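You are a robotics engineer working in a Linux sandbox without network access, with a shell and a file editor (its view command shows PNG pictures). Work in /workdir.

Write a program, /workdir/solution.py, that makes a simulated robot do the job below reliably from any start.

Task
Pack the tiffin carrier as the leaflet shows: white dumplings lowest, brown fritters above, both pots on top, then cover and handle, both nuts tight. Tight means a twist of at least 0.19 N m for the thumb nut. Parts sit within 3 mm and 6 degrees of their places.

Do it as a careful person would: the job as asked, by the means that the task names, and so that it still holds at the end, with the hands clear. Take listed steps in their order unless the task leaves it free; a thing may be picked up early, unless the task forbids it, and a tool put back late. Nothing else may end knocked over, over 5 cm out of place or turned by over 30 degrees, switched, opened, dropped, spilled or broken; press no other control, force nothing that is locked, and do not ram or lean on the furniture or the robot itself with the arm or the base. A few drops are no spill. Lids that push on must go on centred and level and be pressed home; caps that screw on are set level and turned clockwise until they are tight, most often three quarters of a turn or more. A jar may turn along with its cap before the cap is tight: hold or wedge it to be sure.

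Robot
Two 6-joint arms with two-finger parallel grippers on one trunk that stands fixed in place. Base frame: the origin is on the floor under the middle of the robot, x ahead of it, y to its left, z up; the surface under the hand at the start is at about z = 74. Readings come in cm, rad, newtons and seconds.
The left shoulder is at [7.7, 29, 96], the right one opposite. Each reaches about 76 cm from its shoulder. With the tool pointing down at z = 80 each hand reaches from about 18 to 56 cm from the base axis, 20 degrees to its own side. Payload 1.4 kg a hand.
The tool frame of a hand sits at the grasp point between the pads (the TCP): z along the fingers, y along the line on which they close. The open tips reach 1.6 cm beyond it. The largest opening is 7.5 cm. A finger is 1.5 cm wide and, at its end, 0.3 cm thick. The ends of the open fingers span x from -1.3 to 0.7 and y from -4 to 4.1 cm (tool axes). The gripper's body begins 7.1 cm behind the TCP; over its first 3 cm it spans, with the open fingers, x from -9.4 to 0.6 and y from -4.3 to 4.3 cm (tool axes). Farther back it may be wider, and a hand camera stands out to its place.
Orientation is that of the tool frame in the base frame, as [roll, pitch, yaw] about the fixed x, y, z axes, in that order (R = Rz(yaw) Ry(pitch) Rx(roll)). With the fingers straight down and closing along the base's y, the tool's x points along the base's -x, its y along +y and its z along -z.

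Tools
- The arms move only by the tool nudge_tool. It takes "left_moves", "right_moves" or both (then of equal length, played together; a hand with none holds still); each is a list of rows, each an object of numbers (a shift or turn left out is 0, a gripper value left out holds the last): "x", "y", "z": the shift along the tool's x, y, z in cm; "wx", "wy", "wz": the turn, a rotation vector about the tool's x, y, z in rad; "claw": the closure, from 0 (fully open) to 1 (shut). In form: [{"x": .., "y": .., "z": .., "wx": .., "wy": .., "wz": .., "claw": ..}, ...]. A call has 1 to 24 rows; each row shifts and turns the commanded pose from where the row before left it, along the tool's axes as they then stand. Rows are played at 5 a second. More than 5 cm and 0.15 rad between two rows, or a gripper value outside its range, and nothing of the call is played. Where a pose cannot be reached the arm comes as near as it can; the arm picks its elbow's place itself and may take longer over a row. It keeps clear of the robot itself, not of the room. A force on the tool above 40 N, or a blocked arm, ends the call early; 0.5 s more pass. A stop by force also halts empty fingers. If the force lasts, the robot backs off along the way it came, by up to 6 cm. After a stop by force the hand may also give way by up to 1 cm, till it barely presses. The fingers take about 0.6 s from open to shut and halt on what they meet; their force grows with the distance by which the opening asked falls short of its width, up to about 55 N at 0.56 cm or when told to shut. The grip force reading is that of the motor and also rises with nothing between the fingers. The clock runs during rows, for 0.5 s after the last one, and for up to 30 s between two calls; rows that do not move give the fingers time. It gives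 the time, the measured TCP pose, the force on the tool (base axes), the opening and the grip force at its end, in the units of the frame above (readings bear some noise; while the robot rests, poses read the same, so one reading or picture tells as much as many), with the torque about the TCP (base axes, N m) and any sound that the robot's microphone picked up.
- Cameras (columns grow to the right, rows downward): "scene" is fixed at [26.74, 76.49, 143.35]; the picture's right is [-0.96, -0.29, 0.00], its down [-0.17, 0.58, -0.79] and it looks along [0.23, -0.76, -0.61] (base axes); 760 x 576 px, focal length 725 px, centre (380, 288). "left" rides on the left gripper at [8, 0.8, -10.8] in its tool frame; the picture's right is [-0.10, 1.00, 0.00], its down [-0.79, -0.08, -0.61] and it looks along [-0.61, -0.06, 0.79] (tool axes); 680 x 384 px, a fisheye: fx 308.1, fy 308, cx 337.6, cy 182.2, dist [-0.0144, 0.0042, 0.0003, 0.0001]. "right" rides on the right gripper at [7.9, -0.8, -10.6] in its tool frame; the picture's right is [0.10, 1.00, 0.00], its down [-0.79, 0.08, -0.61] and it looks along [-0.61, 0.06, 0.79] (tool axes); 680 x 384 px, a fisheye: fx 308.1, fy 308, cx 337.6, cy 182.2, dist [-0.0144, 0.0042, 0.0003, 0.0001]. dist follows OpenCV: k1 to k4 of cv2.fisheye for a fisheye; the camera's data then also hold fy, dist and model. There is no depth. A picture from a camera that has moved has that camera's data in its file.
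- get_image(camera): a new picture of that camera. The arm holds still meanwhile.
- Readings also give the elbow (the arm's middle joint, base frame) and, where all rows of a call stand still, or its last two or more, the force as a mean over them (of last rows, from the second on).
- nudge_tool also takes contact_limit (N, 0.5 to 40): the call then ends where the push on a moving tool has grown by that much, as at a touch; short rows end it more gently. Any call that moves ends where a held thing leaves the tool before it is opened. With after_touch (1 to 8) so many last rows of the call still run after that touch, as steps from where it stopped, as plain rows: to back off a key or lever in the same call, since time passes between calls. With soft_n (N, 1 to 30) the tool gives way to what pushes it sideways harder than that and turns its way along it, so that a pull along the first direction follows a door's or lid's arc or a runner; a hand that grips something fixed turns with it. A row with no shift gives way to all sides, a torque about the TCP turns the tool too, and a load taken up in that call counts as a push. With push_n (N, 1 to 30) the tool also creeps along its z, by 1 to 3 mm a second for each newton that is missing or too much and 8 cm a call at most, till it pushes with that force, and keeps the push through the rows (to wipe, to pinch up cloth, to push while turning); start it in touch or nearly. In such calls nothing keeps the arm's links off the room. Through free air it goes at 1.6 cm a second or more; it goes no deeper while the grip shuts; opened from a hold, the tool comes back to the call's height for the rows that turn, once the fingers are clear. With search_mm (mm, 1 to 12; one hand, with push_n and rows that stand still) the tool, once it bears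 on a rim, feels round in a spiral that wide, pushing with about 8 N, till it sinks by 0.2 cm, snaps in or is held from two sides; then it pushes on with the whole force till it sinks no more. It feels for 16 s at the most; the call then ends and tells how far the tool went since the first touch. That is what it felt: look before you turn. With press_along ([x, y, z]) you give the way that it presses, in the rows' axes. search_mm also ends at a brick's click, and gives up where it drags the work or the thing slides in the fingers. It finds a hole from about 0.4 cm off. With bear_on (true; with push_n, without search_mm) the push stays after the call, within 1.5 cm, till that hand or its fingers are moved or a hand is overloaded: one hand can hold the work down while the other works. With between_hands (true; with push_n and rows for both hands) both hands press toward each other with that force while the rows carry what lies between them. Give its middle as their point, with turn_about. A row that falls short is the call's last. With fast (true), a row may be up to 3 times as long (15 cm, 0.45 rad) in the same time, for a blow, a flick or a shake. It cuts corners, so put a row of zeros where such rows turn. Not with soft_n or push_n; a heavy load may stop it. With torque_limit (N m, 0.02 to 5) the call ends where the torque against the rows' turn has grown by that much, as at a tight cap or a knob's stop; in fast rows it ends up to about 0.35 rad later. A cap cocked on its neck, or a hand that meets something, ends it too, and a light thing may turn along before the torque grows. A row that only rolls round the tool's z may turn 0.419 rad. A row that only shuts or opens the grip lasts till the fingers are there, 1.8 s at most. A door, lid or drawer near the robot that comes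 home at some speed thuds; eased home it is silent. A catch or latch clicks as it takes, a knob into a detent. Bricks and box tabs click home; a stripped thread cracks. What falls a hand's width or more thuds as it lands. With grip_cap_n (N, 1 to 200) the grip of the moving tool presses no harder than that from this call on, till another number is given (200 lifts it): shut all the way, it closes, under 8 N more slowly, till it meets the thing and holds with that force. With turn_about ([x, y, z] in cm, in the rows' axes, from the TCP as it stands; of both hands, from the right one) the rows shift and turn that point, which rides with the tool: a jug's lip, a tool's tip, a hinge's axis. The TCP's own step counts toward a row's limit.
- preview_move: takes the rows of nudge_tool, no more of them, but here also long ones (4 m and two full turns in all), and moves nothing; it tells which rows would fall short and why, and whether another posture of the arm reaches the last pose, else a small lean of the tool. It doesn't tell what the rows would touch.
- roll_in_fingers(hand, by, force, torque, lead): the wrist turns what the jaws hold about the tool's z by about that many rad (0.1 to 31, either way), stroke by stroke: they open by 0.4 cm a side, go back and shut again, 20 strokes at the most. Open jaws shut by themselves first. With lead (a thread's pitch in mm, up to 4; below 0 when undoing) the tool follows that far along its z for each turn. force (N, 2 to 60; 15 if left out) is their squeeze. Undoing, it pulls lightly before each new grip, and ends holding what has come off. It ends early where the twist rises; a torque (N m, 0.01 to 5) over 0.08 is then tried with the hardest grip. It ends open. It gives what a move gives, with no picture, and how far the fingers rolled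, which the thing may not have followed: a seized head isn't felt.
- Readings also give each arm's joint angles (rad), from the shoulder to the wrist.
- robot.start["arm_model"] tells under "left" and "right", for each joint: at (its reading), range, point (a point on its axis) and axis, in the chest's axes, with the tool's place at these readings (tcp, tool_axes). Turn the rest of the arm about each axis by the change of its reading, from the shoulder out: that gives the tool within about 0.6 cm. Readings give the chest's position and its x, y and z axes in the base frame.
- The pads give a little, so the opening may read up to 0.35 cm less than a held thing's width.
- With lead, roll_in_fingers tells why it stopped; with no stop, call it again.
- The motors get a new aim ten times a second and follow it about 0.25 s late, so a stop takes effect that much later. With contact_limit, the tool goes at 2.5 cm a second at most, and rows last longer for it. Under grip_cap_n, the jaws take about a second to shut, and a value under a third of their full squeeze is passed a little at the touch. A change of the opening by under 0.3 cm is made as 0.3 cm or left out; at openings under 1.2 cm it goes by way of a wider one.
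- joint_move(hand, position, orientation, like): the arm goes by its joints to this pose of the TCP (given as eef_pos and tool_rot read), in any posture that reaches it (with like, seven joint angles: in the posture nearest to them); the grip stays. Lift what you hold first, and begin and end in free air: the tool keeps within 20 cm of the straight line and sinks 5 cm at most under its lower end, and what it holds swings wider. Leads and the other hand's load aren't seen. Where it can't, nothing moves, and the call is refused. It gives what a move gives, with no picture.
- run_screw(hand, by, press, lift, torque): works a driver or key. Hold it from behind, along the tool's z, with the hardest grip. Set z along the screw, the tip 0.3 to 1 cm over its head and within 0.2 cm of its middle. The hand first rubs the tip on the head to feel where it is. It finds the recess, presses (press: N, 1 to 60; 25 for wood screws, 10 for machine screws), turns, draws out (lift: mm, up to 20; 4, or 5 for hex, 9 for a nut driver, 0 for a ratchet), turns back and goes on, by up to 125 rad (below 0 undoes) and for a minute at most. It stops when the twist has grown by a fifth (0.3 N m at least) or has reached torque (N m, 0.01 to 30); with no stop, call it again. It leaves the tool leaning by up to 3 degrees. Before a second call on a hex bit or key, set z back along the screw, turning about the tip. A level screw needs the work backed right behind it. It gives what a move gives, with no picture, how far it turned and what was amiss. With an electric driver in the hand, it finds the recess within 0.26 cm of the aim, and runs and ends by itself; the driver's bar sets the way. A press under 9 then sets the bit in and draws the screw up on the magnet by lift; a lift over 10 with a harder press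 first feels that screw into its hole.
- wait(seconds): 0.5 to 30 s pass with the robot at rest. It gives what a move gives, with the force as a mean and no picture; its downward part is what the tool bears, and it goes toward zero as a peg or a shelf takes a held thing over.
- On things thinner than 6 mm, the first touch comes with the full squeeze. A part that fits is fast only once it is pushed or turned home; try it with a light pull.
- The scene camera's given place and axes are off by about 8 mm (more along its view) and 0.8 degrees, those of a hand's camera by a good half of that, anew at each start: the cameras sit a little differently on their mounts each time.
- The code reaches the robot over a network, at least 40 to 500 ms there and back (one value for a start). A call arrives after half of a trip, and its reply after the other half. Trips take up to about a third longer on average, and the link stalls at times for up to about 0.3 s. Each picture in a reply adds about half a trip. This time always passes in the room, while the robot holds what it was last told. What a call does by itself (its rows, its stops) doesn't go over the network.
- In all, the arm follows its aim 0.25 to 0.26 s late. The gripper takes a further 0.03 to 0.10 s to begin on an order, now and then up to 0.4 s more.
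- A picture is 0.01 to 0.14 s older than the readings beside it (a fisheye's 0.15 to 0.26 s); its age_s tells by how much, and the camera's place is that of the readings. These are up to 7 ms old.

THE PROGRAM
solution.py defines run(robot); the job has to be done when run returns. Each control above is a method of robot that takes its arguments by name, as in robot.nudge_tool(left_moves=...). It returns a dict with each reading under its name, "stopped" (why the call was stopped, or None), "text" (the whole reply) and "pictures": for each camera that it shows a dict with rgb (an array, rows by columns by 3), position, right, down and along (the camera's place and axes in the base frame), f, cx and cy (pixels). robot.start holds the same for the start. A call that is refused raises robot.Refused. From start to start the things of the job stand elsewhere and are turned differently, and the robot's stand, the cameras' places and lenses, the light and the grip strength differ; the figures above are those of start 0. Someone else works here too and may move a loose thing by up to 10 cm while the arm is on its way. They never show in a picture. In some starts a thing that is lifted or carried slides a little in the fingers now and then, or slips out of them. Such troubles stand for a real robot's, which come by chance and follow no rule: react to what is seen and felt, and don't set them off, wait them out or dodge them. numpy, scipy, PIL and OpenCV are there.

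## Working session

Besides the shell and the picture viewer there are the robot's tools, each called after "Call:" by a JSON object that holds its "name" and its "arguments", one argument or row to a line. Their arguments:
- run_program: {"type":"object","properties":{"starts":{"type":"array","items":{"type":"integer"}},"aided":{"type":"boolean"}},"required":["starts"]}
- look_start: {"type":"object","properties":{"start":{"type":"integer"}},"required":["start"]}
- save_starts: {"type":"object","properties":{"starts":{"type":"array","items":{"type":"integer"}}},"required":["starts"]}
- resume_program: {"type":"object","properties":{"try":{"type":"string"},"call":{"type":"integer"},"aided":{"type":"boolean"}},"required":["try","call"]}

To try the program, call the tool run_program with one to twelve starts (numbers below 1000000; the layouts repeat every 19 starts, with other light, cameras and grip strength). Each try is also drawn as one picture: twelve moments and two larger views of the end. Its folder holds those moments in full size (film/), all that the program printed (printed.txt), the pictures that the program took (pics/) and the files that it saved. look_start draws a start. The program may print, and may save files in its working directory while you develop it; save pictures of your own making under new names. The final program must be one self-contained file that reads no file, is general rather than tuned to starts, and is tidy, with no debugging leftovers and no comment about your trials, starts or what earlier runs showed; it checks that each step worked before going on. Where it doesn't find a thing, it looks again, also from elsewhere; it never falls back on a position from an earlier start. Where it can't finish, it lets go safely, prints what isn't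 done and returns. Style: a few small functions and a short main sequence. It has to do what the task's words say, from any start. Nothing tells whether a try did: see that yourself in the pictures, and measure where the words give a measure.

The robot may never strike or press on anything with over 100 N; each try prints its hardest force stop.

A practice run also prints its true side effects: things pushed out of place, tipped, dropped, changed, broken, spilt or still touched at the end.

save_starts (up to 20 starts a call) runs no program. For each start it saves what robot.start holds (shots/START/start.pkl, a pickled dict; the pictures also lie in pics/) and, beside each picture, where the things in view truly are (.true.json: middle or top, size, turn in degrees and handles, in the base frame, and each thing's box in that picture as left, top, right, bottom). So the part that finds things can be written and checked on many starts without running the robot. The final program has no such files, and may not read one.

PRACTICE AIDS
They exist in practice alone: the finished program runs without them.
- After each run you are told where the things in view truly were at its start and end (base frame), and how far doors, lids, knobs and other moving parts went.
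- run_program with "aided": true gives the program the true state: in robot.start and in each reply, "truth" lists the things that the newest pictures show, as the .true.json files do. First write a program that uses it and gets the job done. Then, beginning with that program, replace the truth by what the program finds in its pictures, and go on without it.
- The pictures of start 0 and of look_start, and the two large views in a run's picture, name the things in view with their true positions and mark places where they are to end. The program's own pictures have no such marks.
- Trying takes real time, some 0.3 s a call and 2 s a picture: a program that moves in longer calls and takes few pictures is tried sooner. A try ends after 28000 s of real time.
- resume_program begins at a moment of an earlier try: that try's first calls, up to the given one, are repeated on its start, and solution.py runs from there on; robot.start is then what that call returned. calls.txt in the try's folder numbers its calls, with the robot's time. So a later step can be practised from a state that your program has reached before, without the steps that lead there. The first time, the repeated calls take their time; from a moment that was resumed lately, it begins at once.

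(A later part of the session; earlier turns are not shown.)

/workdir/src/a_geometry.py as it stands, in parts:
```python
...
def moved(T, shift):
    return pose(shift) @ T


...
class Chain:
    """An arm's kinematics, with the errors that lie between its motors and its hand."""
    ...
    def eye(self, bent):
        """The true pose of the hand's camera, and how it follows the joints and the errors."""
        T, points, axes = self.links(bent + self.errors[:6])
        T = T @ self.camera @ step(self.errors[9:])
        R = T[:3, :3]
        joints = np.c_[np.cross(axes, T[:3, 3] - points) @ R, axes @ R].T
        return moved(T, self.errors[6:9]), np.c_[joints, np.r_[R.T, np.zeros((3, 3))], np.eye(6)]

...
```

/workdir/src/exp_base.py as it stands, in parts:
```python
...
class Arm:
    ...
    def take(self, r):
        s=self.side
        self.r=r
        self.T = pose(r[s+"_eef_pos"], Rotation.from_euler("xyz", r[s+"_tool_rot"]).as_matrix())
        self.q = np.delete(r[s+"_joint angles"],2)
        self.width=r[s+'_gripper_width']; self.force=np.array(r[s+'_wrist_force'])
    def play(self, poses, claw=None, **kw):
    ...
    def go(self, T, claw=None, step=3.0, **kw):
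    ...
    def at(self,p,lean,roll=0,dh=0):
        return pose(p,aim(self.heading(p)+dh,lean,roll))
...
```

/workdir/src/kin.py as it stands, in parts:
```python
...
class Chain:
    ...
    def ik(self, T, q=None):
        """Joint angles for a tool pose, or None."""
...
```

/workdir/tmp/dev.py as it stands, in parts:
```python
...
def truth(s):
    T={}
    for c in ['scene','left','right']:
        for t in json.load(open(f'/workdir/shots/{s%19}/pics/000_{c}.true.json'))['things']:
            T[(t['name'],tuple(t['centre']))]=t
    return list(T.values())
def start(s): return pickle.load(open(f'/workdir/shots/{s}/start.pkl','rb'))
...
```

```bash
cd /workdir; cat src/exp_base.py src/e3.py; cat tmp/t6.py; cat tmp/meas.py
```

```text
import pickle, time
LOG=[]
class Arm:
    def __init__(self, robot, side):
        self.robot, self.side = robot, side
        self.chain = Chain(robot.start if 'arm_model' in robot.start else pickle.load(open('/workdir/shots/0/start.pkl','rb')), side)
        self.take(robot.start)
        self.cmd = self.T.copy()
    def take(self, r):
        s=self.side
        self.r=r
        self.T = pose(r[s+"_eef_pos"], Rotation.from_euler("xyz", r[s+"_tool_rot"]).as_matrix())
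        self.q = np.delete(r[s+"_joint angles"],2)
        self.width=r[s+'_gripper_width']; self.force=np.array(r[s+'_wrist_force'])
    def play(self, poses, claw=None, **kw):
        rows=[]; prev=self.cmd
        for T in poses:
            D=inv(prev)@T; prev=T
            row=dict(zip(("x","y","z","wx","wy","wz"), map(float,np.r_[D[:3,3],rotvec(D[:3,:3])])))
            if claw is not None: row['claw']=claw
            rows.append(row)
        for i in range(0,len(rows),24):
            r=self.robot.nudge_tool(**{self.side+"_moves":rows[i:i+24]},**kw)
            self.take(r)
            if r['stopped']:
                print('STOP',r['stopped']); self.cmd=self.T.copy(); return r
        self.cmd=prev
        return r
    def go(self, T, claw=None, step=3.0, **kw):
        q0=self.chain.ik(self.cmd,self.q); q1=self.chain.ik(T)
        if q0 is None: q0=self.q
        if q1 is None: print('unreachable',T[:3,3]); return None
        n=1
        while True:
            P=[self.cmd]+[self.chain.fk(q0+(q1-q0)*(i+1)/n) for i in range(n-1)]+[T]
            if all(np.linalg.norm(a[:3,3]-b[:3,3])<step and np.linalg.norm(rotvec(a[:3,:3].T@b[:3,:3]))<0.13 for a,b in zip(P,P[1:])): break
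            n+=1
        return self.play(P[1:],claw,**kw)
    def line(self, T, claw=None, step=2.0, **kw):
        D=inv(self.cmd)@T; w=rotvec(D[:3,:3])
        n=int(max(np.linalg.norm(D[:3,3])/step,np.linalg.norm(w)/0.1))+1
        return self.play([self.cmd@pose(D[:3,3]*(i+1)/n,rot(w*(i+1)/n)) for i in range(n)],claw,**kw)
    def err(self):
        return (self.T[:3,3]-self.cmd[:3,3]).round(2), np.degrees(rotvec(self.T[:3,:3]@self.cmd[:3,:3].T)).round(2)
    def heading(self,p):
        return np.degrees(np.arctan2(p[1]-self.chain.base[1],p[0]-self.chain.base[0]))
    def at(self,p,lean,roll=0,dh=0):
        return pose(p,aim(self.heading(p)+dh,lean,roll))
    def snap(self, tag='', cam=None, wait=0.5):
        if wait: self.take(self.robot.wait(seconds=wait))
        r=self.robot.get_image(camera=cam or self.side)
        pic=r['pictures'][cam or self.side]
        LOG.append(dict(tag=tag,side=self.side,cam=cam or self.side,T=self.T.copy(),q=self.q.copy(),cmd=self.cmd.copy(),pic=pic,width=self.width,truth=r.get('truth'),r={k:v for k,v in self.r.items() if k not in('pictures','truth','text')}))
        print(len(LOG)-1,tag,self.side,self.T[:3,3],'err',*self.err(),'F',self.force,'w',self.width)
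        return pic
def save():
    pickle.dump(LOG,open('log.pkl','wb'))
def run(robot):
    import io,sys,os
    print(os.getcwd(), os.path.exists('/workdir/shots/0/start.pkl'))
    so=sys.stdout; sys.stdout=open('out.txt','w')
    L,R=Arm(robot,'left'),Arm(robot,'right')
    for A,B,sg in ((R,L,-1),(L,R,1)):
        B.go(B.at([25,-sg*45,100],0))
        for p,lean,roll,dh in [([27,32,100],0,0,0),([27,8,100],0,0,0),([42,32,100],12,0,0),([52,32,100],25,0,0),([42,8,100],15,0,0),
              ([50,10,98],30,0,-sg*10),([52,0,97],45,0,0),([55,5,97],60,0,sg*25),([50,5,97],40,0,-sg*30),([50,10,98],30,90,0),([50,10,98],30,-90,0),([55,0,97],55,60,0),([55,0,97],55,-60,0)]:
            A.go(A.at([p[0],sg*p[1]-5,p[2]],lean,roll,dh)); A.snap('s')
    # fingers seen by the other hand
    R.go(pose([40,-14,96],aim(90,50,0)))
    for T in (pose([41,-3,92],aim(0,20,0)),pose([41,-3,92],aim(-45,20,0)),pose([41,-3,92],aim(-90,20,0))):
        L.go(T); L.play([L.cmd]*3,claw=0); R.snap('f'); LOG[-1]['other']=L.T.copy()
    L.go(pose([41,-3,92],aim(0,20,0)),claw=1); R.snap('f'); LOG[-1]['other']=L.T.copy()
    save(); sys.stdout.close(); sys.stdout=so
exec(open('tmp/dev.py').read())
s=0
ch,V=oldviews(f'runs/005_start{s}',s); V=V[:26]
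_,W=oldviews('runs/003_start0',0,ch); _,X=oldviews('runs/004_start0',0,ch)
A=V+W+X[:36]+X[48:84]
M=Landmarks(np.array([75.,-14,74])); M.learn(A)
M.adjust(A,[50,30,20,10,5,3,2,1,1,.7,.7,.7])
# balls
def ballpix(v,c,reach):
    for r in reach:
        d=unit(c-v.T[:3,3]); a=unit(np.cross(d,[0.1,0.2,1])); b=np.cross(d,a); t=np.linspace(0,2*np.pi,40,endpoint=False)[:,None]
        o=np.cos(t)*a+np.sin(t)*b; P=c+1.72*o
        at,n,off,w=edges(v,P,np.cross(d,o),np.zeros(40),r)
        ok=(sample(v.clear(),at[None])[0]>0)&(w>2)
        if ok.sum()<34: return None
        x=least_squares(lambda x:(n@x[:2]+x[2]-off)[ok],np.zeros(3),loss='cauchy',f_scale=0.5)
        px=v.pixel(c)+x.x[:2]; c=v.T[:3,3]+v.ray(px)*norm(c-v.T[:3,3])
    return px if np.median(abs(x.fun))<0.3 else None
B=np.array([t['centre'] for t in truth(s) if t['size'][0]==3.5]); n0=len(M.points)
M.points=np.r_[M.points,B+[-1.3,.3,.5]]
for it in range(2):
    M.seen=[x for x in M.seen if len(x[1]) and x[1].max()<n0]
    for v in A:
        o=[(n0+k,ballpix(v,M.points[n0+k],(6,4,2,2))) for k in range(8)]; o=[x for x in o if x[1] is not None]
        if o: M.seen.append((v,np.array([x[0] for x in o]),np.array([x[1] for x in o])))
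    M.adjust(A,[3,2,1,.7,.7,.7])
    d=M.points[n0:]-B; print(d.mean(0),(d-d.mean(0)).T)
for k,c in ch.items(): print(k,np.degrees(c.errors[:6]),c.errors[6:12],np.degrees(c.errors[12:])); c.errors[6:9]-=d.mean(0)
for v in A: v.update(); v.tones=None
M.points-=d.mean(0)
pickle.dump((ch,V,W,X[:36]+X[48:84],M.points),open('tmp/cal0.pkl','wb'))
exec(open('tmp/dev.py').read())
ch,V,W,X,P=pickle.load(open('tmp/cal0.pkl','rb'))
A=[retone(v) for v in V+W+X]
for v in A: v.mask=v.clear()
def ring(c,r,n=40,a0=0,a1=360):
    a=np.radians(np.linspace(a0,a1,n,endpoint=a1-a0<360)); o=np.c_[np.cos(a),np.sin(a),0*a]
    return np.array(c)+r*o,np.cross(UP,o)
def seg(a,b,n=6):
    a,b=np.array(a,float),np.array(b,float); return np.linspace(a,b,n),np.tile(unit(b-a),(n,1))
def sil(v,a,b,r,n=8):
    p,t=seg(a,b,n); o=unit(np.cross(t,p-v.T[:3,3])); return np.r_[p+r*o,p-r*o],np.r_[t,-t]
def cat(*c): return np.concatenate([x[0] for x in c]),np.concatenate([x[1] for x in c])
def measure(name,f,x,sign=0,dmax=32,reach=(4,3,2,2),elev=0.35):
    x=np.array(x,float)
    for r in reach:
        obs=[]
        for v in A:
            p,t=f(x,v); d=v.T[:3,3]-p.mean(0)
            if norm(d)>dmax or unit(d)[2]<elev: continue
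            at,n,off,w=edges(v,p,t,np.full(len(p),sign),r)
            ok=(sample(v.mask,at[None])[0]>0)&(w>3)
            if ok.sum()>4: obs.append((v,ok,at+n*off[:,None],n))
        if not obs: print(name,'none'); return
        def res(x): return np.concatenate([((v.pixel(f(x,v)[0])-u)*n).sum(1)[ok] for v,ok,u,n in obs])
        o=least_squares(res,x,loss='cauchy',f_scale=0.5); x=o.x
    print(name,x,'views',len(obs),'med',np.median(abs(o.fun)).round(2)); return x
def lugs(x,v):
    T=pose(x[:3],yawed(x[3])); p,t=cat(ring([x[4],0,0],x[5],16),ring([-x[4],0,0],x[5],16)); return apply(T,p),t@T[:3,:3].T
def lugout(T):
    def f(x,v):
        c=[]
        for k in (0,180):
            p,t=cat(seg([7.4,-x[0],0],[8.4,-x[0],0]),seg([8.4,x[0],0],[7.4,x[0],0]),seg([x[1],-.25,0],[x[1],.25,0],3),ring([x[1]-x[2],x[0]-x[2],0],x[2],4,20,70),ring([x[1]-x[2],-x[0]+x[2],0],x[2],4,-70,-20))
            S=T@pose(R=yawed(k)); c.append((apply(S,p),t@S[:3,:3].T))
        return cat(*c)
    return f
if __name__=='__main__':
  for nm,c,y in (('four',[46.2,24.5],-86),('two',[67.1,-50.5],-131)):
    measure(nm+' rim out',lambda x,v:ring(x[:3],x[3]),c+[79.8,7.0],1)
    measure(nm+' rim in',lambda x,v:ring(x[:3],x[3]),c+[79.8,6.75],-1)
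    x=measure(nm+' holes',lugs,c+[78.9,y,8.35,.4],-1,elev=.45)
    measure(nm+' lug',lugout(pose(x[:3],yawed(x[3]))),[1.15,9.5,.9],1,elev=.45)
  T=pose([46.2,24.5,0],yawed(-86))
  for r0,sg in ((2.0,1),(2.3,-1)):
    measure('wells',lambda x,v:cat(*[ring(apply(T,[a*x[0]+x[3],b*x[0]+x[4],x[1]]),x[2],20) for a in(1,-1) for b in(1,-1)]),[2.5,76,r0,0,0],sg,dmax=40,elev=.85)
  measure('cover',lambda x,v:ring(x[:3],x[3]),[42.8,-45.3,75.5,7],1)
  x=measure('cover holes',lugs,[42.8,-45.3,75.5,105,8.35,.4],-1,elev=.45)
  measure('cover lug',lugout(pose(x[:3],yawed(x[3]))),[1.15,9.5,.9],1,elev=.45)
  measure('knob',lambda x,v:ring(x[:3],x[3],20),[42.8,-45.3,77.5,1.15],-1,dmax=40)
  measure('base',lambda x,v:ring(x[:3],x[3]),[65.3,-10.2,74.4,7.1],1)
  measure('base lug',lugout(pose([65.3,-10.2,74.4],yawed(-83))),[1.25,9.6,.9],1,elev=.45)
  x=measure('handle holes',lugs,[60.1,-30.3,75.5,0,8.35,.4],-1,elev=.45)
  measure('handle lug',lugout(pose(x[:3],yawed(x[3]))),[1.15,9.5,.9],1,elev=.45)
  measure('grip',lambda x,v:sil(v,[58,x[0],x[1]],[62,x[0],x[1]],x[2]),[-30.3,80,.8])
  def rods(x,v):
    return cat(*[sil(v,np.r_[x[2*k:2*k+2],77],np.r_[x[2*k:2*k+2]+x[5:7],89],x[4],20) for k in(0,1)])
  x=measure('rods',rods,[66.3,-18.5,64.3,-1.9,.3,0,0],elev=-1,dmax=25,reach=(5,3,2,2)); print(norm(x[:2]-x[2:4]),bearing(x[:2]-x[2:4]),(x[:2]+x[2:4])/2)
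  measure('pot lid',lambda x,v:ring(x[:3],x[3],30),[68.8,9.4,78.8,2.4],elev=.6)
```

View /workdir/start0/pics/000_scene.png

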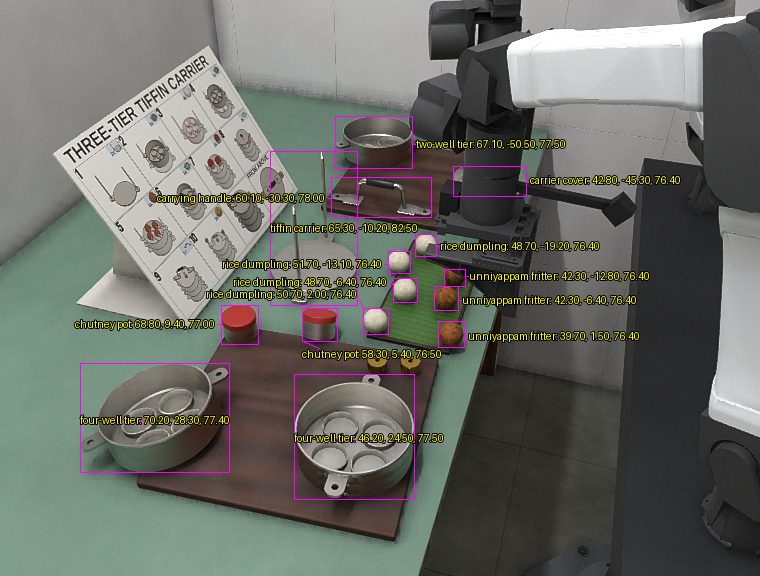

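```bash
cd /workdir; cat tmp/sheet.py; python -c "
exec(open('tmp/dev.py').read())
for s in (0,1,5):
  print(s)
  for t in truth(s): print('  ',t)
"; cat shots/0/pics/000_scene.true.json | head -c 1500
```

```text
import sys,pickle,cv2,numpy as np
log=pickle.load(open(sys.argv[1]+'/log.pkl','rb'))
idx=eval(sys.argv[2]); cols=int(sys.argv[3]) if len(sys.argv)>3 else 2
t=[]
for i in idx:
    m=log[i]['pic']['rgb'][...,::-1].copy()
    if m.shape[0]!=384: m=cv2.copyMakeBorder(cv2.resize(m,(507,384)),0,0,0,173,0)
    cv2.putText(m,str(i)+log[i].get('tag',''),(5,25),0,.8,(0,255,255),2); t.append(m)
while len(t)%cols: t.append(t[0]*0)
cv2.imwrite('tmp/sheet.png',np.vstack([np.hstack(t[i:i+cols]) for i in range(0,len(t),cols)]))
0
   {'name': 'tiffin carrier', 'centre': [65.3, -10.2, 82.5], 'size': [19.2, 14.2, 17.1], 'yaw': -83.0, 'tilt': 0, 'foot_top_z': [74.0, 91.1], 'box': [323, 221, 410, 280]}
   {'name': 'four-well tier', 'centre': [70.2, 28.3, 77.4], 'size': [19.0, 14.0, 4.6], 'yaw': -128.0, 'tilt': 10, 'foot_top_z': [73.2, 81.7], 'box': [516, 248, 587, 306]}
   {'name': 'rice dumpling', 'centre': [50.7, 2.0, 76.4], 'size': [3.5, 3.5, 3.3], 'yaw': 171.0, 'tilt': 0, 'foot_top_z': [74.8, 78.1], 'box': [469, 185, 494, 210]}
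   {'name': 'rice dumpling', 'centre': [48.7, -6.4, 76.4], 'size': [3.5, 3.5, 3.3], 'yaw': -90.0, 'tilt': 0, 'foot_top_z': [74.8, 78.1], 'box': [430, 168, 444, 188]}
   {'name': 'rice dumpling', 'centre': [51.7, -13.1, 76.4], 'size': [3.5, 3.5, 3.3], 'yaw': 3.0, 'tilt': 0, 'foot_top_z': [74.8, 78.1], 'box': [362, 181, 391, 210]}
   {'name': 'rice dumpling', 'centre': [48.7, -19.2, 76.4], 'size': [3.5, 3.5, 3.3], 'yaw': -90.0, 'tilt': 0, 'foot_top_z': [74.8, 78.1], 'box': [317, 159, 346, 189]}
   {'name': 'four-well tier', 'centre': [46.2, 24.5, 77.5], 'size': [19.0, 14.0, 4.6], 'yaw': -86.0, 'tilt': 0, 'foot_top_z': [75.2, 79.8], 'box': [561, 137, 635, 231]}
   {'name': 'unniyappam fritter', 'centre': [39.7, 1.5, 76.4], 'size': [3.5, 3.5, 3.3], 'yaw': 55.0, 'tilt': 0, 'foot_top_z': [74.8, 78.1], 'box': [490, 111, 520, 143]}
   {'name': 'unniyappam fritter', 'centre': [42.3, -6.4, 76.4], 'size': [3.5, 3.5, 3.3], 'yaw': -90.0, 'tilt': 0, 'foot_top_z': [74.8, 78.1], 'box': [427, 122, 458, 154]}
   {'name': 'unniyappam fritter', 'centre': [42.3, -12.8, 76.4], 'size': [3.5, 3.5, 3.3], 'yaw': -90.0, 'tilt': 0, 'foot_top_z': [74.8, 78.1], 'box': [375, 116, 408, 149]}
   {'name': 'unniyappam fritter', 'centre': [39.7, -18.2, 76.4], 'size': [3.5, 3.5, 3.3], 'yaw': 85.0, 'tilt': 0, 'foot_top_z': [74.8, 78.1], 'box': [328, 91, 362, 124]}
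   {'name': 'two-well tier', 'centre': [67.1, -50.5, 77.5], 'size': [19.0, 14.0, 4.6], 'yaw': -131.0, 'tilt': 0, 'foot_top_z': [75.2, 79.8], 'box': [106, 212, 181, 286]}
   {'name': 'chutney pot', 'centre': [68.8, 9.4, 77.0], 'size': [4.9, 4.9, 3.6], 'yaw': -74.0, 'tilt': 0, 'foot_top_z': [75.2, 78.8]}
   {'name': 'chutney pot', 'centre': [58.3, 5.4, 76.5], 'size': [4.9, 4.9, 3.6], 'yaw': -28.0, 'tilt': 24, 'foot_top_z': [73.5, 79.6], 'box': [473, 217, 499, 248]}
   {'name': 'carrier cover', 'centre': [42.8, -45.3, 76.4], 'size': [19.0, 14.0, 2.4], 'yaw': 105.0, 'tilt': 0, 'foot_top_z': [75.2, 77.6], 'box': [97, 60, 203, 168]}
   {'name': 'carrying handle', 'centre': [60.1, -30.3, 78.0], 'size': [19.0, 3.2, 5.6], 'yaw': 0.0, 'tilt': 0, 'foot_top_z': [75.2, 80.8], 'box': [256, 243, 269, 268]}
1
   {'name': 'tiffin carrier', 'centre': [63.5, -18.2, 82.5], 'size': [19.2, 14.2, 17.1], 'yaw': -73.0, 'tilt': 0, 'foot_top_z': [74.0, 91.1], 'box': [479, 233, 536, 323]}
   {'name': 'four-well tier', 'centre': [65.8, 28.8, 77.5], 'size': [19.0, 14.0, 4.6], 'yaw': 106.0, 'tilt': 0, 'foot_top_z': [75.2, 79.8], 'box': [573, 236, 625, 288]}
   {'name': 'rice dumpling', 'centre': [49.0, -4.5, 76.4], 'size': [3.5, 3.5, 3.3], 'yaw': -93.0, 'tilt': 0, 'foot_top_z': [74.8, 78.1], 'box': [538, 206, 556, 225]}
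   {'name': 'rice dumpling', 'centre': [48.7, -10.9, 76.4], 'size': [3.5, 3.5, 3.3], 'yaw': -93.0, 'tilt': 0, 'foot_top_z': [74.8, 78.1], 'box': [515, 203, 534, 224]}
   {'name': 'rice dumpling', 'centre': [48.3, -17.3, 76.4], 'size': [3.5, 3.5, 3.3], 'yaw': -93.0, 'tilt': 0, 'foot_top_z': [74.8, 78.1], 'box': [489, 201, 509, 222]}
   {'name': 'rice dumpling', 'centre': [46.9, -24.7, 76.4], 'size': [3.5, 3.5, 3.3], 'yaw': 148.0, 'tilt': 0, 'foot_top_z': [74.8, 78.1], 'box': [456, 194, 477, 216]}
   {'name': 'four-well tier', 'centre': [44.5, 30.4, 77.5], 'size': [19.0, 14.0, 4.6], 'yaw': 99.0, 'tilt': 0, 'foot_top_z': [75.2, 79.8], 'box': [618, 177, 665, 234]}
   {'name': 'unniyappam fritter', 'centre': [40.4, -4.8, 76.4], 'size': [3.5, 3.5, 3.3], 'yaw': 90.0, 'tilt': 0, 'foot_top_z': [74.8, 78.1], 'box': [556, 171, 574, 190]}
   {'name': 'unniyappam fritter', 'centre': [42.3, -10.6, 76.4], 'size': [3.5, 3.5, 3.3], 'yaw': -93.0, 'tilt': 0, 'foot_top_z': [74.8, 78.1], 'box': [530, 176, 550, 198]}
   {'name': 'unniyappam fritter', 'centre': [41.9, -17.0, 76.4], 'size': [3.5, 3.5, 3.3], 'yaw': -93.0, 'tilt': 0, 'foot_top_z': [74.8, 78.1], 'box': [504, 172, 525, 195]}
   {'name': 'unniyappam fritter', 'centre': [41.6, -23.4, 76.4], 'size': [3.5, 3.5, 3.3], 'yaw': -93.0, 'tilt': 0, 'foot_top_z': [74.8, 78.1], 'box': [473, 167, 496, 191]}
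   {'name': 'two-well tier', 'centre': [66.8, -52.1, 77.5], 'size': [19.0, 14.0, 4.6], 'yaw': -170.0, 'tilt': 0, 'foot_top_z': [75.2, 79.8], 'box': [262, 243, 336, 299]}
   {'name': 'chutney pot', 'centre': [70.8, 13.1, 77.0], 'size': [4.9, 4.9, 3.6], 'yaw': 98.0, 'tilt': 0, 'foot_top_z': [75.2, 78.8], 'box': [542, 265, 565, 290]}
   {'name': 'chutney pot', 'centre': [62.9, 10.0, 77.0], 'size': [4.9, 4.9, 3.6], 'yaw': -26.0, 'tilt': 0, 'foot_top_z': [75.2, 78.8], 'box': [549, 246, 573, 272]}
   {'name': 'carrier cover', 'centre': [42.4, -58.9, 76.4], 'size': [19.0, 14.0, 2.4], 'yaw': -4.0, 'tilt': 0, 'foot_top_z': [75.2, 77.6], 'box': [212, 104, 304, 212]}
   {'name': 'carrying handle', 'centre': [51.9, -34.6, 78.0], 'size': [19.0, 3.2, 5.6], 'yaw': -4.0, 'tilt': 0, 'foot_top_z': [75.2, 80.8], 'box': [384, 177, 414, 256]}
5
   {'name': 'tiffin carrier', 'centre': [57.0, -10.7, 82.5], 'size': [19.2, 14.2, 17.1], 'yaw': -90.0, 'tilt': 0, 'foot_top_z': [74.0, 91.1], 'box': [280, 171, 409, 288]}
   {'name': 'four-well tier', 'centre': [63.5, 33.5, 77.5], 'size': [19.0, 14.0, 4.6], 'yaw': 127.0, 'tilt': 0, 'foot_top_z': [75.2, 79.8], 'box': [514, 218, 588, 282]}
   {'name': 'rice dumpling', 'centre': [45.0, 1.9, 76.4], 'size': [3.5, 3.5, 3.3], 'yaw': -159.0, 'tilt': 0, 'foot_top_z': [74.8, 78.1], 'box': [432, 148, 456, 173]}
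   {'name': 'rice dumpling', 'centre': [44.2, -7.5, 76.4], 'size': [3.5, 3.5, 3.3], 'yaw': -100.0, 'tilt': 0, 'foot_top_z': [74.8, 78.1], 'box': [369, 136, 396, 163]}
   {'name': 'rice dumpling', 'centre': [42.8, -12.5, 76.4], 'size': [3.5, 3.5, 3.3], 'yaw': -90.0, 'tilt': 0, 'foot_top_z': [74.8, 78.1], 'box': [335, 124, 361, 151]}
   {'name': 'rice dumpling', 'centre': [42.8, -18.9, 76.4], 'size': [3.5, 3.5, 3.3], 'yaw': -90.0, 'tilt': 0, 'foot_top_z': [74.8, 78.1], 'box': [287, 120, 313, 147]}
   {'name': 'four-well tier', 'centre': [35.6, 32.1, 77.5], 'size': [19.0, 14.0, 4.6], 'yaw': -67.0, 'tilt': 0, 'foot_top_z': [75.2, 79.8], 'box': [567, 86, 650, 180]}
   {'name': 'unniyappam fritter', 'centre': [35.5, 1.1, 76.4], 'size': [3.5, 3.5, 3.3], 'yaw': -85.0, 'tilt': 0, 'foot_top_z': [74.8, 78.1], 'box': [442, 84, 472, 115]}
   {'name': 'unniyappam fritter', 'centre': [36.4, -6.2, 76.4], 'size': [3.5, 3.5, 3.3], 'yaw': -90.0, 'tilt': 0, 'foot_top_z': [74.8, 78.1], 'box': [388, 84, 417, 114]}
   {'name': 'unniyappam fritter', 'centre': [36.4, -12.6, 76.4], 'size': [3.5, 3.5, 3.3], 'yaw': -90.0, 'tilt': 0, 'foot_top_z': [74.8, 78.1], 'box': [338, 78, 367, 108]}
   {'name': 'unniyappam fritter', 'centre': [36.4, -19.0, 76.4], 'size': [3.5, 3.5, 3.3], 'yaw': -90.0, 'tilt': 0, 'foot_top_z': [74.8, 78.1], 'box': [287, 74, 317, 104]}
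   {'name': 'two-well tier', 'centre': [61.3, -42.6, 77.5], 'size': [19.0, 14.0, 4.6], 'yaw': -86.0, 'tilt': 0, 'foot_top_z': [75.2, 79.8], 'box': [131, 181, 200, 244]}
   {'name': 'chutney pot', 'centre': [66.4, 10.5, 76.7], 'size': [4.9, 4.9, 3.6], 'yaw': -164.0, 'tilt': 33, 'foot_top_z': [73.6, 79.8]}
   {'name': 'chutney pot', 'centre': [46.1, 14.4, 77.0], 'size': [4.9, 4.9, 3.6], 'yaw': -170.0, 'tilt': 0, 'foot_top_z': [75.2, 78.8], 'box': [496, 159, 530, 196]}
   {'name': 'carrier cover', 'centre': [38.4, -44.6, 76.4], 'size': [19.0, 14.0, 2.4], 'yaw': -145.0, 'tilt': 0, 'foot_top_z': [75.2, 77.6], 'box': [90, 32, 190, 150]}
   {'name': 'carrying handle', 'centre': [55.6, -26.9, 78.0], 'size': [19.0, 3.2, 5.6], 'yaw': -163.0, 'tilt': 0, 'foot_top_z': [75.2, 80.8], 'box': [225, 146, 277, 236]}
{"time_s": 0.0, "things": [{"name": "tiffin carrier", "centre": [65.3, -10.2, 82.5], "size": [19.2, 14.2, 17.1], "yaw": -83.0, "tilt": 0, "foot_top_z": [74.0, 91.1], "box": [270, 151, 357, 305]}, {"name": "four-well tier", "centre": [70.2, 28.3, 77.4], "size": [19.0, 14.0, 4.6], "yaw": -128.0, "tilt": 10, "foot_top_z": [73.2, 81.7], "box": [80, 363, 229, 472]}, {"name": "rice dumpling", "centre": [50.7, 2.0, 76.4], "size": [3.5, 3.5, 3.3], "yaw": 171.0, "tilt": 0, "foot_top_z": [74.8, 78.1], "box": [363, 308, 388, 334]}, {"name": "rice dumpling", "centre": [48.7, -6.4, 76.4], "size": [3.5, 3.5, 3.3], "yaw": -90.0, "tilt": 0, "foot_top_z": [74.8, 78.1], "box": [393, 278, 417, 302]}, {"name": "rice dumpling", "centre": [51.7, -13.1, 76.4], "size": [3.5, 3.5, 3.3], "yaw": 3.0, "tilt": 0, "foot_top_z": [74.8, 78.1], "box": [388, 251, 410, 273]}, {"name": "rice dumpling", "centre": [48.7, -19.2, 76.4], "size": [3.5, 3.5, 3.3], "yaw": -90.0, "tilt": 0, "foot_top_z": [74.8, 78.1], "box":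 [415, 234, 436, 256]}, {"name": "four-well tier", "centre": [46.2, 24.5, 77.5], "size": [19.0, 14.0, 4.6], "yaw": -86.0, "tilt": 0, "foot_top_z": [75.2, 79.8], "box": [294, 374, 414, 499]}, {"name": "unniyappam fritter", "centre": [39.7, 1.5, 76.4], "size": [3.5, 3.5, 3.3], "yaw": 55.0, "tilt": 0, "foot_top_z": [74.8, 78.1], "box": [438, 321, 464, 347]}, {"name": "unniyappam fritter", "centre": [42.3, -6.4, 76.4], "size": [3.5, 3.5, 3.3], "yaw": -90.0, "tilt": 0, "foot_top_z": [74.8, 78.1], "box": [
```

```bash
cd /workdir; cat > tmp/t11.py <<'E'
exec(open('tmp/dev.py').read())
for s in (0,1):
  log=pickle.load(open(f'runs/005_start{s}/log.pkl','rb')); st=start(s)
  for side in ('right',) if s else ('right','left'):
    c=Chain(st,side); last=c.at
    print(s,side,np.degrees(c.limits).T, c.points, c.axes, c.home)
    for l in log[:26]:
        if l['side']!=side: continue
        q=c.ik(l['T'],l['q']); qc=c.ik(l['cmd'],q)
        print(np.degrees(q).round(0),np.sign(np.round(q-last,2)).astype(int),np.degrees(qc-q),np.degrees(q-l['q'])); last=q
E
python tmp/t11.py
```

```text
0 right [[-148.  -88.    2.  -88.    2. -118.]
 [ 173.  118.  175.   88.  178.  118.]] [[  6.   -29.99  91.91]
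 [  7.89 -29.34  96.  ]
 [ 15.49 -26.71 121.14]
 [ 39.31 -18.49 119.97]
 [ 43.1  -17.19 112.6 ]
 [ 39.39 -18.45 109.04]] [[ 0.    0.    1.  ]
 [-0.33  0.95  0.  ]
 [-0.33  0.95  0.  ]
 [-0.33  0.95  0.  ]
 [-0.95 -0.33 -0.01]
 [ 0.01  0.01 -1.  ]] [[ -1.     0.     0.01  35.06]
 [  0.     1.     0.01 -18.34]
 [ -0.01   0.01  -1.    95.91]
 [  0.     0.     0.     1.  ]]
[-18.  -1. 101.  80.  90.   0.] [-1 -1  1  1  1 -1] [-0.27 -0.31  0.49 -0.06 -0.09 -0.35] [ 0.02 -0.08 -0.1   0.05 -0.04 -0.06]
[39.  9. 91. 80. 90.  0.] [ 1  1 -1  1  0  0] [ 0.28  0.52 -0.67  0.27  0.09 -0.27] [ 0.01 -0.03  0.04 -0.02  0.01 -0.02]
[-11.  20.  76.  72.  90.  -0.] [-1  1 -1 -1  0 -1] [-0.17  0.31 -0.26  0.04 -0.08  0.04] [-0.08 -0.03  0.11 -0.04 -0.05  0.07]
[-9. 31. 62. 63. 90.  0.] [ 1  1 -1 -1  0  1] [ 0.04  0.4  -0.72  0.24 -0.19 -0.35] [ 0.    0.03 -0.08  0.03  0.06  0.06]
[25. 25. 69. 71. 90.  0.] [ 1 -1  1  1  0  0] [ 0.38 -0.45  0.39 -0.16 -0.12 -0.1 ] [-0.04 -0.03  0.13 -0.05 -0.01 -0.02]
[18. 25. 76. 49. 85. -9.] [-1  0  1 -1 -1 -1] [-0.09  0.01  0.2  -0.16 -0.17 -0.35] [-0.04  0.02 -0.08  0.07 -0.03 -0.04]
[28. 26. 84. 25. 90. -0.] [ 1  1  1 -1  1  1] [ 0.13 -0.08  0.13 -0.07  0.18  0.09] [-0.04  0.03 -0.05  0.06  0.03 -0.09]
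[ 29.  23.  97.   5. 117.  17.] [ 1 -1  1 -1  1  1] [ 0.24 -0.92  0.89 -0.76  0.47  0.25] [-0.03 -0.09  0.06 -0.   -0.14 -0.07]
[ 20.  24.  83.  38.  69. -28.] [-1  1 -1  1 -1 -1] [-0.14  0.19  0.1   0.06 -0.38 -0.25] [-0.01  0.   -0.07  0.03 -0.07 -0.04]
[12. 17. 93. 41. 87. 84.] [-1 -1  1  1  1  1] [-0.08 -0.35 -0.1   0.04  0.11  0.3 ] [-0.01  0.07 -0.05  0.11  0.02 -0.  ]
[ 25.  17.  93.  41.  93. -84.] [ 1  0  0  0  1 -1] [ 0.05 -0.25 -0.17  0.14  0.1  -0.23] [ 0.02 -0.02 -0.    0.07 -0.04 -0.06]
[22. 24. 97.  4. 86. 57.] [-1  1  1 -1 -1  1] [-0.05  0.37 -0.06  0.02 -0.01  0.2 ] [-0.05  0.01  0.07 -0.08 -0.07  0.08]
[ 32.  24.  97.   4.  94. -57.] [ 1  1  0  1  1 -1] [ 0.11  0.01  0.2  -0.3   0.17 -0.38] [-0.01 -0.02 -0.04  0.08 -0.07  0.04]
0 left [[-148.  -88.    2.  -88.    2. -118.]
 [ 173.  118.  175.   88.  178.  118.]] [[  6.    30.01  91.91]
 [  7.72  29.    96.  ]
 [ 13.44  25.64 121.55]
 [ 35.16  12.9  120.01]
 [ 38.6   10.88 112.63]
 [ 35.19  12.85 109.08]] [[ 0.    0.   -1.  ]
 [ 0.51  0.86  0.  ]
 [ 0.51  0.86  0.  ]
 [ 0.51  0.86  0.  ]
 [ 0.86 -0.51  0.  ]
 [-0.    0.01  1.  ]] [[-1.    0.    0.   30.8 ]
 [ 0.    1.   -0.01 12.75]
 [-0.   -0.01 -1.   95.98]
 [ 0.    0.    0.    1.  ]]
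[  8.  -3. 103.  80.  90.  -0.] [-1 -1  1  1  0 -1] [-0.07 -0.19  0.05  0.15  0.21 -0.  ] [ 0.03  0.04 -0.02 -0.04  0.01 -0.  ]
[52. 27. 67. 86. 90.  0.] [ 1  1 -1  1  0  0] [-0.09 -0.01  0.16  0.03  0.38 -0.22] [ 0.02 -0.01 -0.04  0.09  0.01  0.04]
[ 5. 19. 77. 72. 90.  0.] [-1 -1  1 -1  1  0] [-0.05 -0.32  0.26 -0.42 -0.21 -0.04] [ 0.02 -0.04 -0.03 -0.01  0.03  0.04]
[ 4. 30. 63. 62. 90. -0.] [-1  1 -1 -1  0  0] [-0.09 -0.27  0.45 -0.38 -0.14  0.14] [ 0.05 -0.02  0.14 -0.03  0.01  0.03]
[37. 42. 42. 81. 90. -0.] [ 1  1 -1  1  0  0] [ 0.1  -0.9   1.59 -0.68  0.    0.09] [-0.01  0.08 -0.05  0.06  0.1   0.08]
[29. 37. 58. 56. 85. -9.] [-1 -1  1 -1 -1 -1] [ 0.09 -1.13  1.04 -0.48 -0.33 -0.21] [ 0.07  0.04  0.01  0.   -0.04 -0.04]
[37. 39. 63. 33. 90. -0.] [ 1  1  1 -1  1  1] [ 0.17  0.21  0.16 -0.29  0.32  0.28] [-0.03  0.06 -0.13  0.16 -0.04  0.  ]
[ 38.  32.  84.   9. 117.  17.] [ 1 -1  1 -1  1  1] [-0.02 -0.38 -0.01 -0.47  0.05  0.17] [ 0.02 -0.01  0.07 -0.1   0.01 -0.03]
[ 30.  36.  64.  45.  69. -28.] [-1  1 -1  1 -1 -1] [-0.08  0.14 -0.02  0.13 -0.09 -0.  ] [ 0.01  0.08 -0.26  0.12 -0.05 -0.06]
[ 35.  27.  79.  45.  93. -85.] [ 1 -1  1  0  1 -1] [ 0.08 -0.93  0.64 -0.21  0.18 -0.14] [-0.05  0.09 -0.2   0.18 -0.03 -0.03]
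[24. 26. 80. 44. 87. 85.] [-1 -1  1  0 -1  1] [-0.09 -0.29  0.08 -0.08 -0.02  0.26] [-0.02  0.02 -0.05  0.04 -0.04 -0.04]
[ 40.  35.  80.  10.  93. -57.] [ 1  1  0 -1  1 -1] [ 0.24  0.19  0.19 -0.37  0.36 -0.19] [-0.02  0.04 -0.13  0.03  0.09 -0.02]
[31. 35. 80. 10. 86. 57.] [-1  1  0  0 -1  1] [-0.12 -0.13  0.18 -0.25 -0.04  0.08] [ 0.   -0.04  0.01  0.02 -0.09  0.01]
1 right [[-148.  -88.    2.  -88.    2. -118.]
 [ 173.  118.  175.   88.  178.  118.]] [[  6.01 -30.    91.9 ]
 [  7.58 -31.24  95.99]
 [  9.24 -32.57 122.3 ]
 [ 28.77 -48.13 125.9 ]
 [ 31.93 -50.65 118.55]
 [ 28.84 -48.26 114.97]] [[ 0.    0.    1.  ]
 [ 0.62  0.78  0.  ]
 [ 0.62  0.78  0.  ]
 [ 0.62  0.78  0.  ]
 [-0.78  0.62 -0.01]
 [-0.   -0.02 -1.  ]] [[ -1.     0.    -0.    24.44]
 [  0.     1.    -0.02 -48.52]
 [  0.    -0.02  -1.   101.88]
 [  0.     0.     0.     1.  ]]
[-18.  -1. 102.  80.  90.   0.] [ 1 -1  1 -1 -1  1] [-0.22 -0.16 -0.46 -0.01 -0.03 -0.08] [-0.03  0.07  0.01  0.07  0.03 -0.03]
[39.  8. 91. 80. 90. -0.] [ 1  1 -1  0  0  0] [ 0.15  0.79 -1.32  0.53  0.09  0.02] [-0.06  0.01  0.03 -0.    0.02  0.1 ]
[-10.  20.  75.  73.  90.   0.] [-1  1 -1 -1  1  0] [-0.53  0.14  0.26 -0.2  -0.25 -0.21] [-0.01 -0.08  0.05 -0.05  0.08  0.04]
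[-9. 31. 61. 63. 90.  0.] [ 1  1 -1 -1  0  0] [ 0.03  0.25 -0.21 -0.12 -0.08 -0.1 ] [ 0.01 -0.04  0.17 -0.15  0.08 -0.01]
[25. 25. 69. 72. 90.  0.] [ 1 -1  1  1  0  0] [ 0.16 -0.44  0.48 -0.37  0.19 -0.05] [ 0.01 -0.06  0.07 -0.08  0.03  0.05]
[18. 25. 75. 50. 85. -9.] [-1  0  1 -1 -1 -1] [-0.22 -0.14  1.04 -0.74 -0.43 -0.23] [-0.02 -0.08  0.03  0.01  0.02  0.02]
[28. 26. 83. 26. 89. -0.] [ 1  1  1 -1  1  1] [ 0.19 -0.18  1.29 -0.91  0.52  0.2 ] [ 0.02 -0.05  0.   -0.03 -0.01 -0.03]
[ 29.  23.  98.   4. 117.  17.] [ 1 -1  1 -1  1  1] [ 0.26 -0.59  0.34 -0.23  0.39  0.36] [-0.04  0.04 -0.09  0.16  0.07 -0.  ]
[ 20.  24.  83.  38.  69. -28.] [-1  1 -1  1 -1 -1] [-0.15  0.24  0.15  0.06 -0.32 -0.22] [ 0.01 -0.07  0.01 -0.09  0.12  0.05]
[12. 17. 93. 41. 87. 84.] [-1 -1  1  1  1  1] [-0.11 -0.29 -0.22  0.09  0.19  0.2 ] [-0.03  0.01  0.05  0.07  0.02 -0.01]
[ 25.  17.  92.  41.  93. -84.] [ 1  0 -1  0  1 -1] [ 0.12 -0.22  0.31 -0.19  0.11 -0.17] [-0.06  0.   -0.08  0.12 -0.04 -0.02]
[22. 24. 97.  4. 86. 57.] [-1  1  1 -1 -1  1] [-0.05  0.18  0.24 -0.11 -0.08  0.08] [-0.04 -0.03  0.03  0.06  0.02  0.09]
[ 32.  24.  97.   4.  94. -57.] [ 1  0  0  0  1 -1] [ 0.08  0.03 -0.04  0.02 -0.2  -0.28] [-0.05 -0.05  0.03 -0.07  0.08 -0.01]
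```

```bash
cd /workdir; cat > src/e4.py <<'E'
def run(robot):
    import sys
    so=sys.stdout; sys.stdout=open('out.txt','w')
    R=Arm(robot,'right'); rec=[]
    def note(tag):
        rec.append((tag,R.cmd.copy(),R.T.copy(),R.force.copy(),R.r['t'],np.array(R.r['right_ft_torque'])))
    for p,lean in (([56,-32,92],42),([40,-25,88],30)):
        R.go(R.at(p,lean)); note('go')
        R.take(robot.wait(seconds=0.5)); note('wait')
        R.take(robot.wait(seconds=2)); note('wait2')
        for ax in range(3):
            for d in [.1]*6+[-.1]*10+[.1]*4:
                R.play([moved(R.cmd,np.eye(3)[ax]*d)]); note(f'{ax} {d}')
        for d in [-.5]*4+[.5]*4:
            R.play([moved(R.cmd,np.eye(3)[2]*d)]); note(f'z {d}')
        R.take(robot.wait(seconds=2)); note('wait2')
    print(R.r['text'])
    pickle.dump(rec,open('rec.pkl','wb')); sys.stdout.close(); sys.stdout=so
E
cat src/a_geometry.py src/exp_base.py src/e4.py > solution.py
```

```text
(no output)
```

Call:
{"name": "run_program", "arguments": {
  "starts": [0]
}}

```text
start 0: the program ran to its end; ended at 136 s after 144 calls; force stops 0; side effects: none; picture: runs/006_start0/film.png
truly, at the start (base frame, cm): tiffin carrier middle [65.3, -10.2, 82.5], turned -83.0 degrees; four-well tier middle [70.2, 28.3, 77.4], turned -128.0 degrees; rice dumpling middle [50.7, 2.0, 76.4], turned 171.0 degrees; rice dumpling middle [48.7, -6.4, 76.4], turned -90.0 degrees; rice dumpling middle [51.7, -13.1, 76.4], turned 3.0 degrees; rice dumpling middle [48.7, -19.2, 76.4], turned -90.0 degrees; four-well tier middle [46.2, 24.5, 77.5], turned -86.0 degrees; unniyappam fritter middle [39.7, 1.5, 76.4], turned 55.0 degrees; unniyappam fritter middle [42.3, -6.4, 76.4], turned -90.0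 degrees; unniyappam fritter middle [42.3, -12.8, 76.4], turned -90.0 degrees; unniyappam fritter middle [39.7, -18.2, 76.4], turned 85.0 degrees; two-well tier middle [67.1, -50.5, 77.5], turned -131.0 degrees; chutney pot middle [68.8, 9.4, 77.0], turned -74.0 degrees; chutney pot middle [58.3, 5.4, 76.5], turned -28.0 degrees; carrier cover middle [42.8, -45.3, 76.4], turned 105.0 degrees; carrying handle middle [60.1, -30.3, 78.0], turned 0.0 degrees
truly, at the end (base frame, cm): tiffin carrier middle [65.3, -10.2, 82.5], turned -83.0 degrees; four-well tier middle [70.2, 28.3, 77.4], turned -128.0 degrees; rice dumpling middle [50.7, 2.0, 76.4], turned 171.0 degrees; rice dumpling middle [48.7, -6.4, 76.4], turned -90.0 degrees; rice dumpling middle [51.7, -13.1, 76.4], turned 3.0 degrees; rice dumpling middle [48.7, -19.2, 76.4], turned -90.0 degrees; four-well tier middle [46.2, 24.5, 77.5], turned -86.0 degrees; unniyappam fritter middle [39.7, 1.5, 76.4], turned 55.0 degrees; unniyappam fritter middle [42.3, -6.4, 76.4], turned -90.0 degrees; unniyappam fritter middle [42.3, -12.8, 76.4], turned -90.0 degrees; unniyappam fritter middle [39.7, -18.2, 76.4], turned 85.0 degrees; two-well tier middle [67.1, -50.5, 77.5], turned -131.0 degrees; chutney pot middle [68.8, 9.4, 77.0], turned -74.0 degrees; chutney pot middle [58.3, 5.4, 76.5], turned -28.0 degrees; carrier cover middle [42.8, -45.3, 76.4], turned 105.0 degrees; carrying handle middle [60.1, -30.3, 78.0], turned 0.0 degrees
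```

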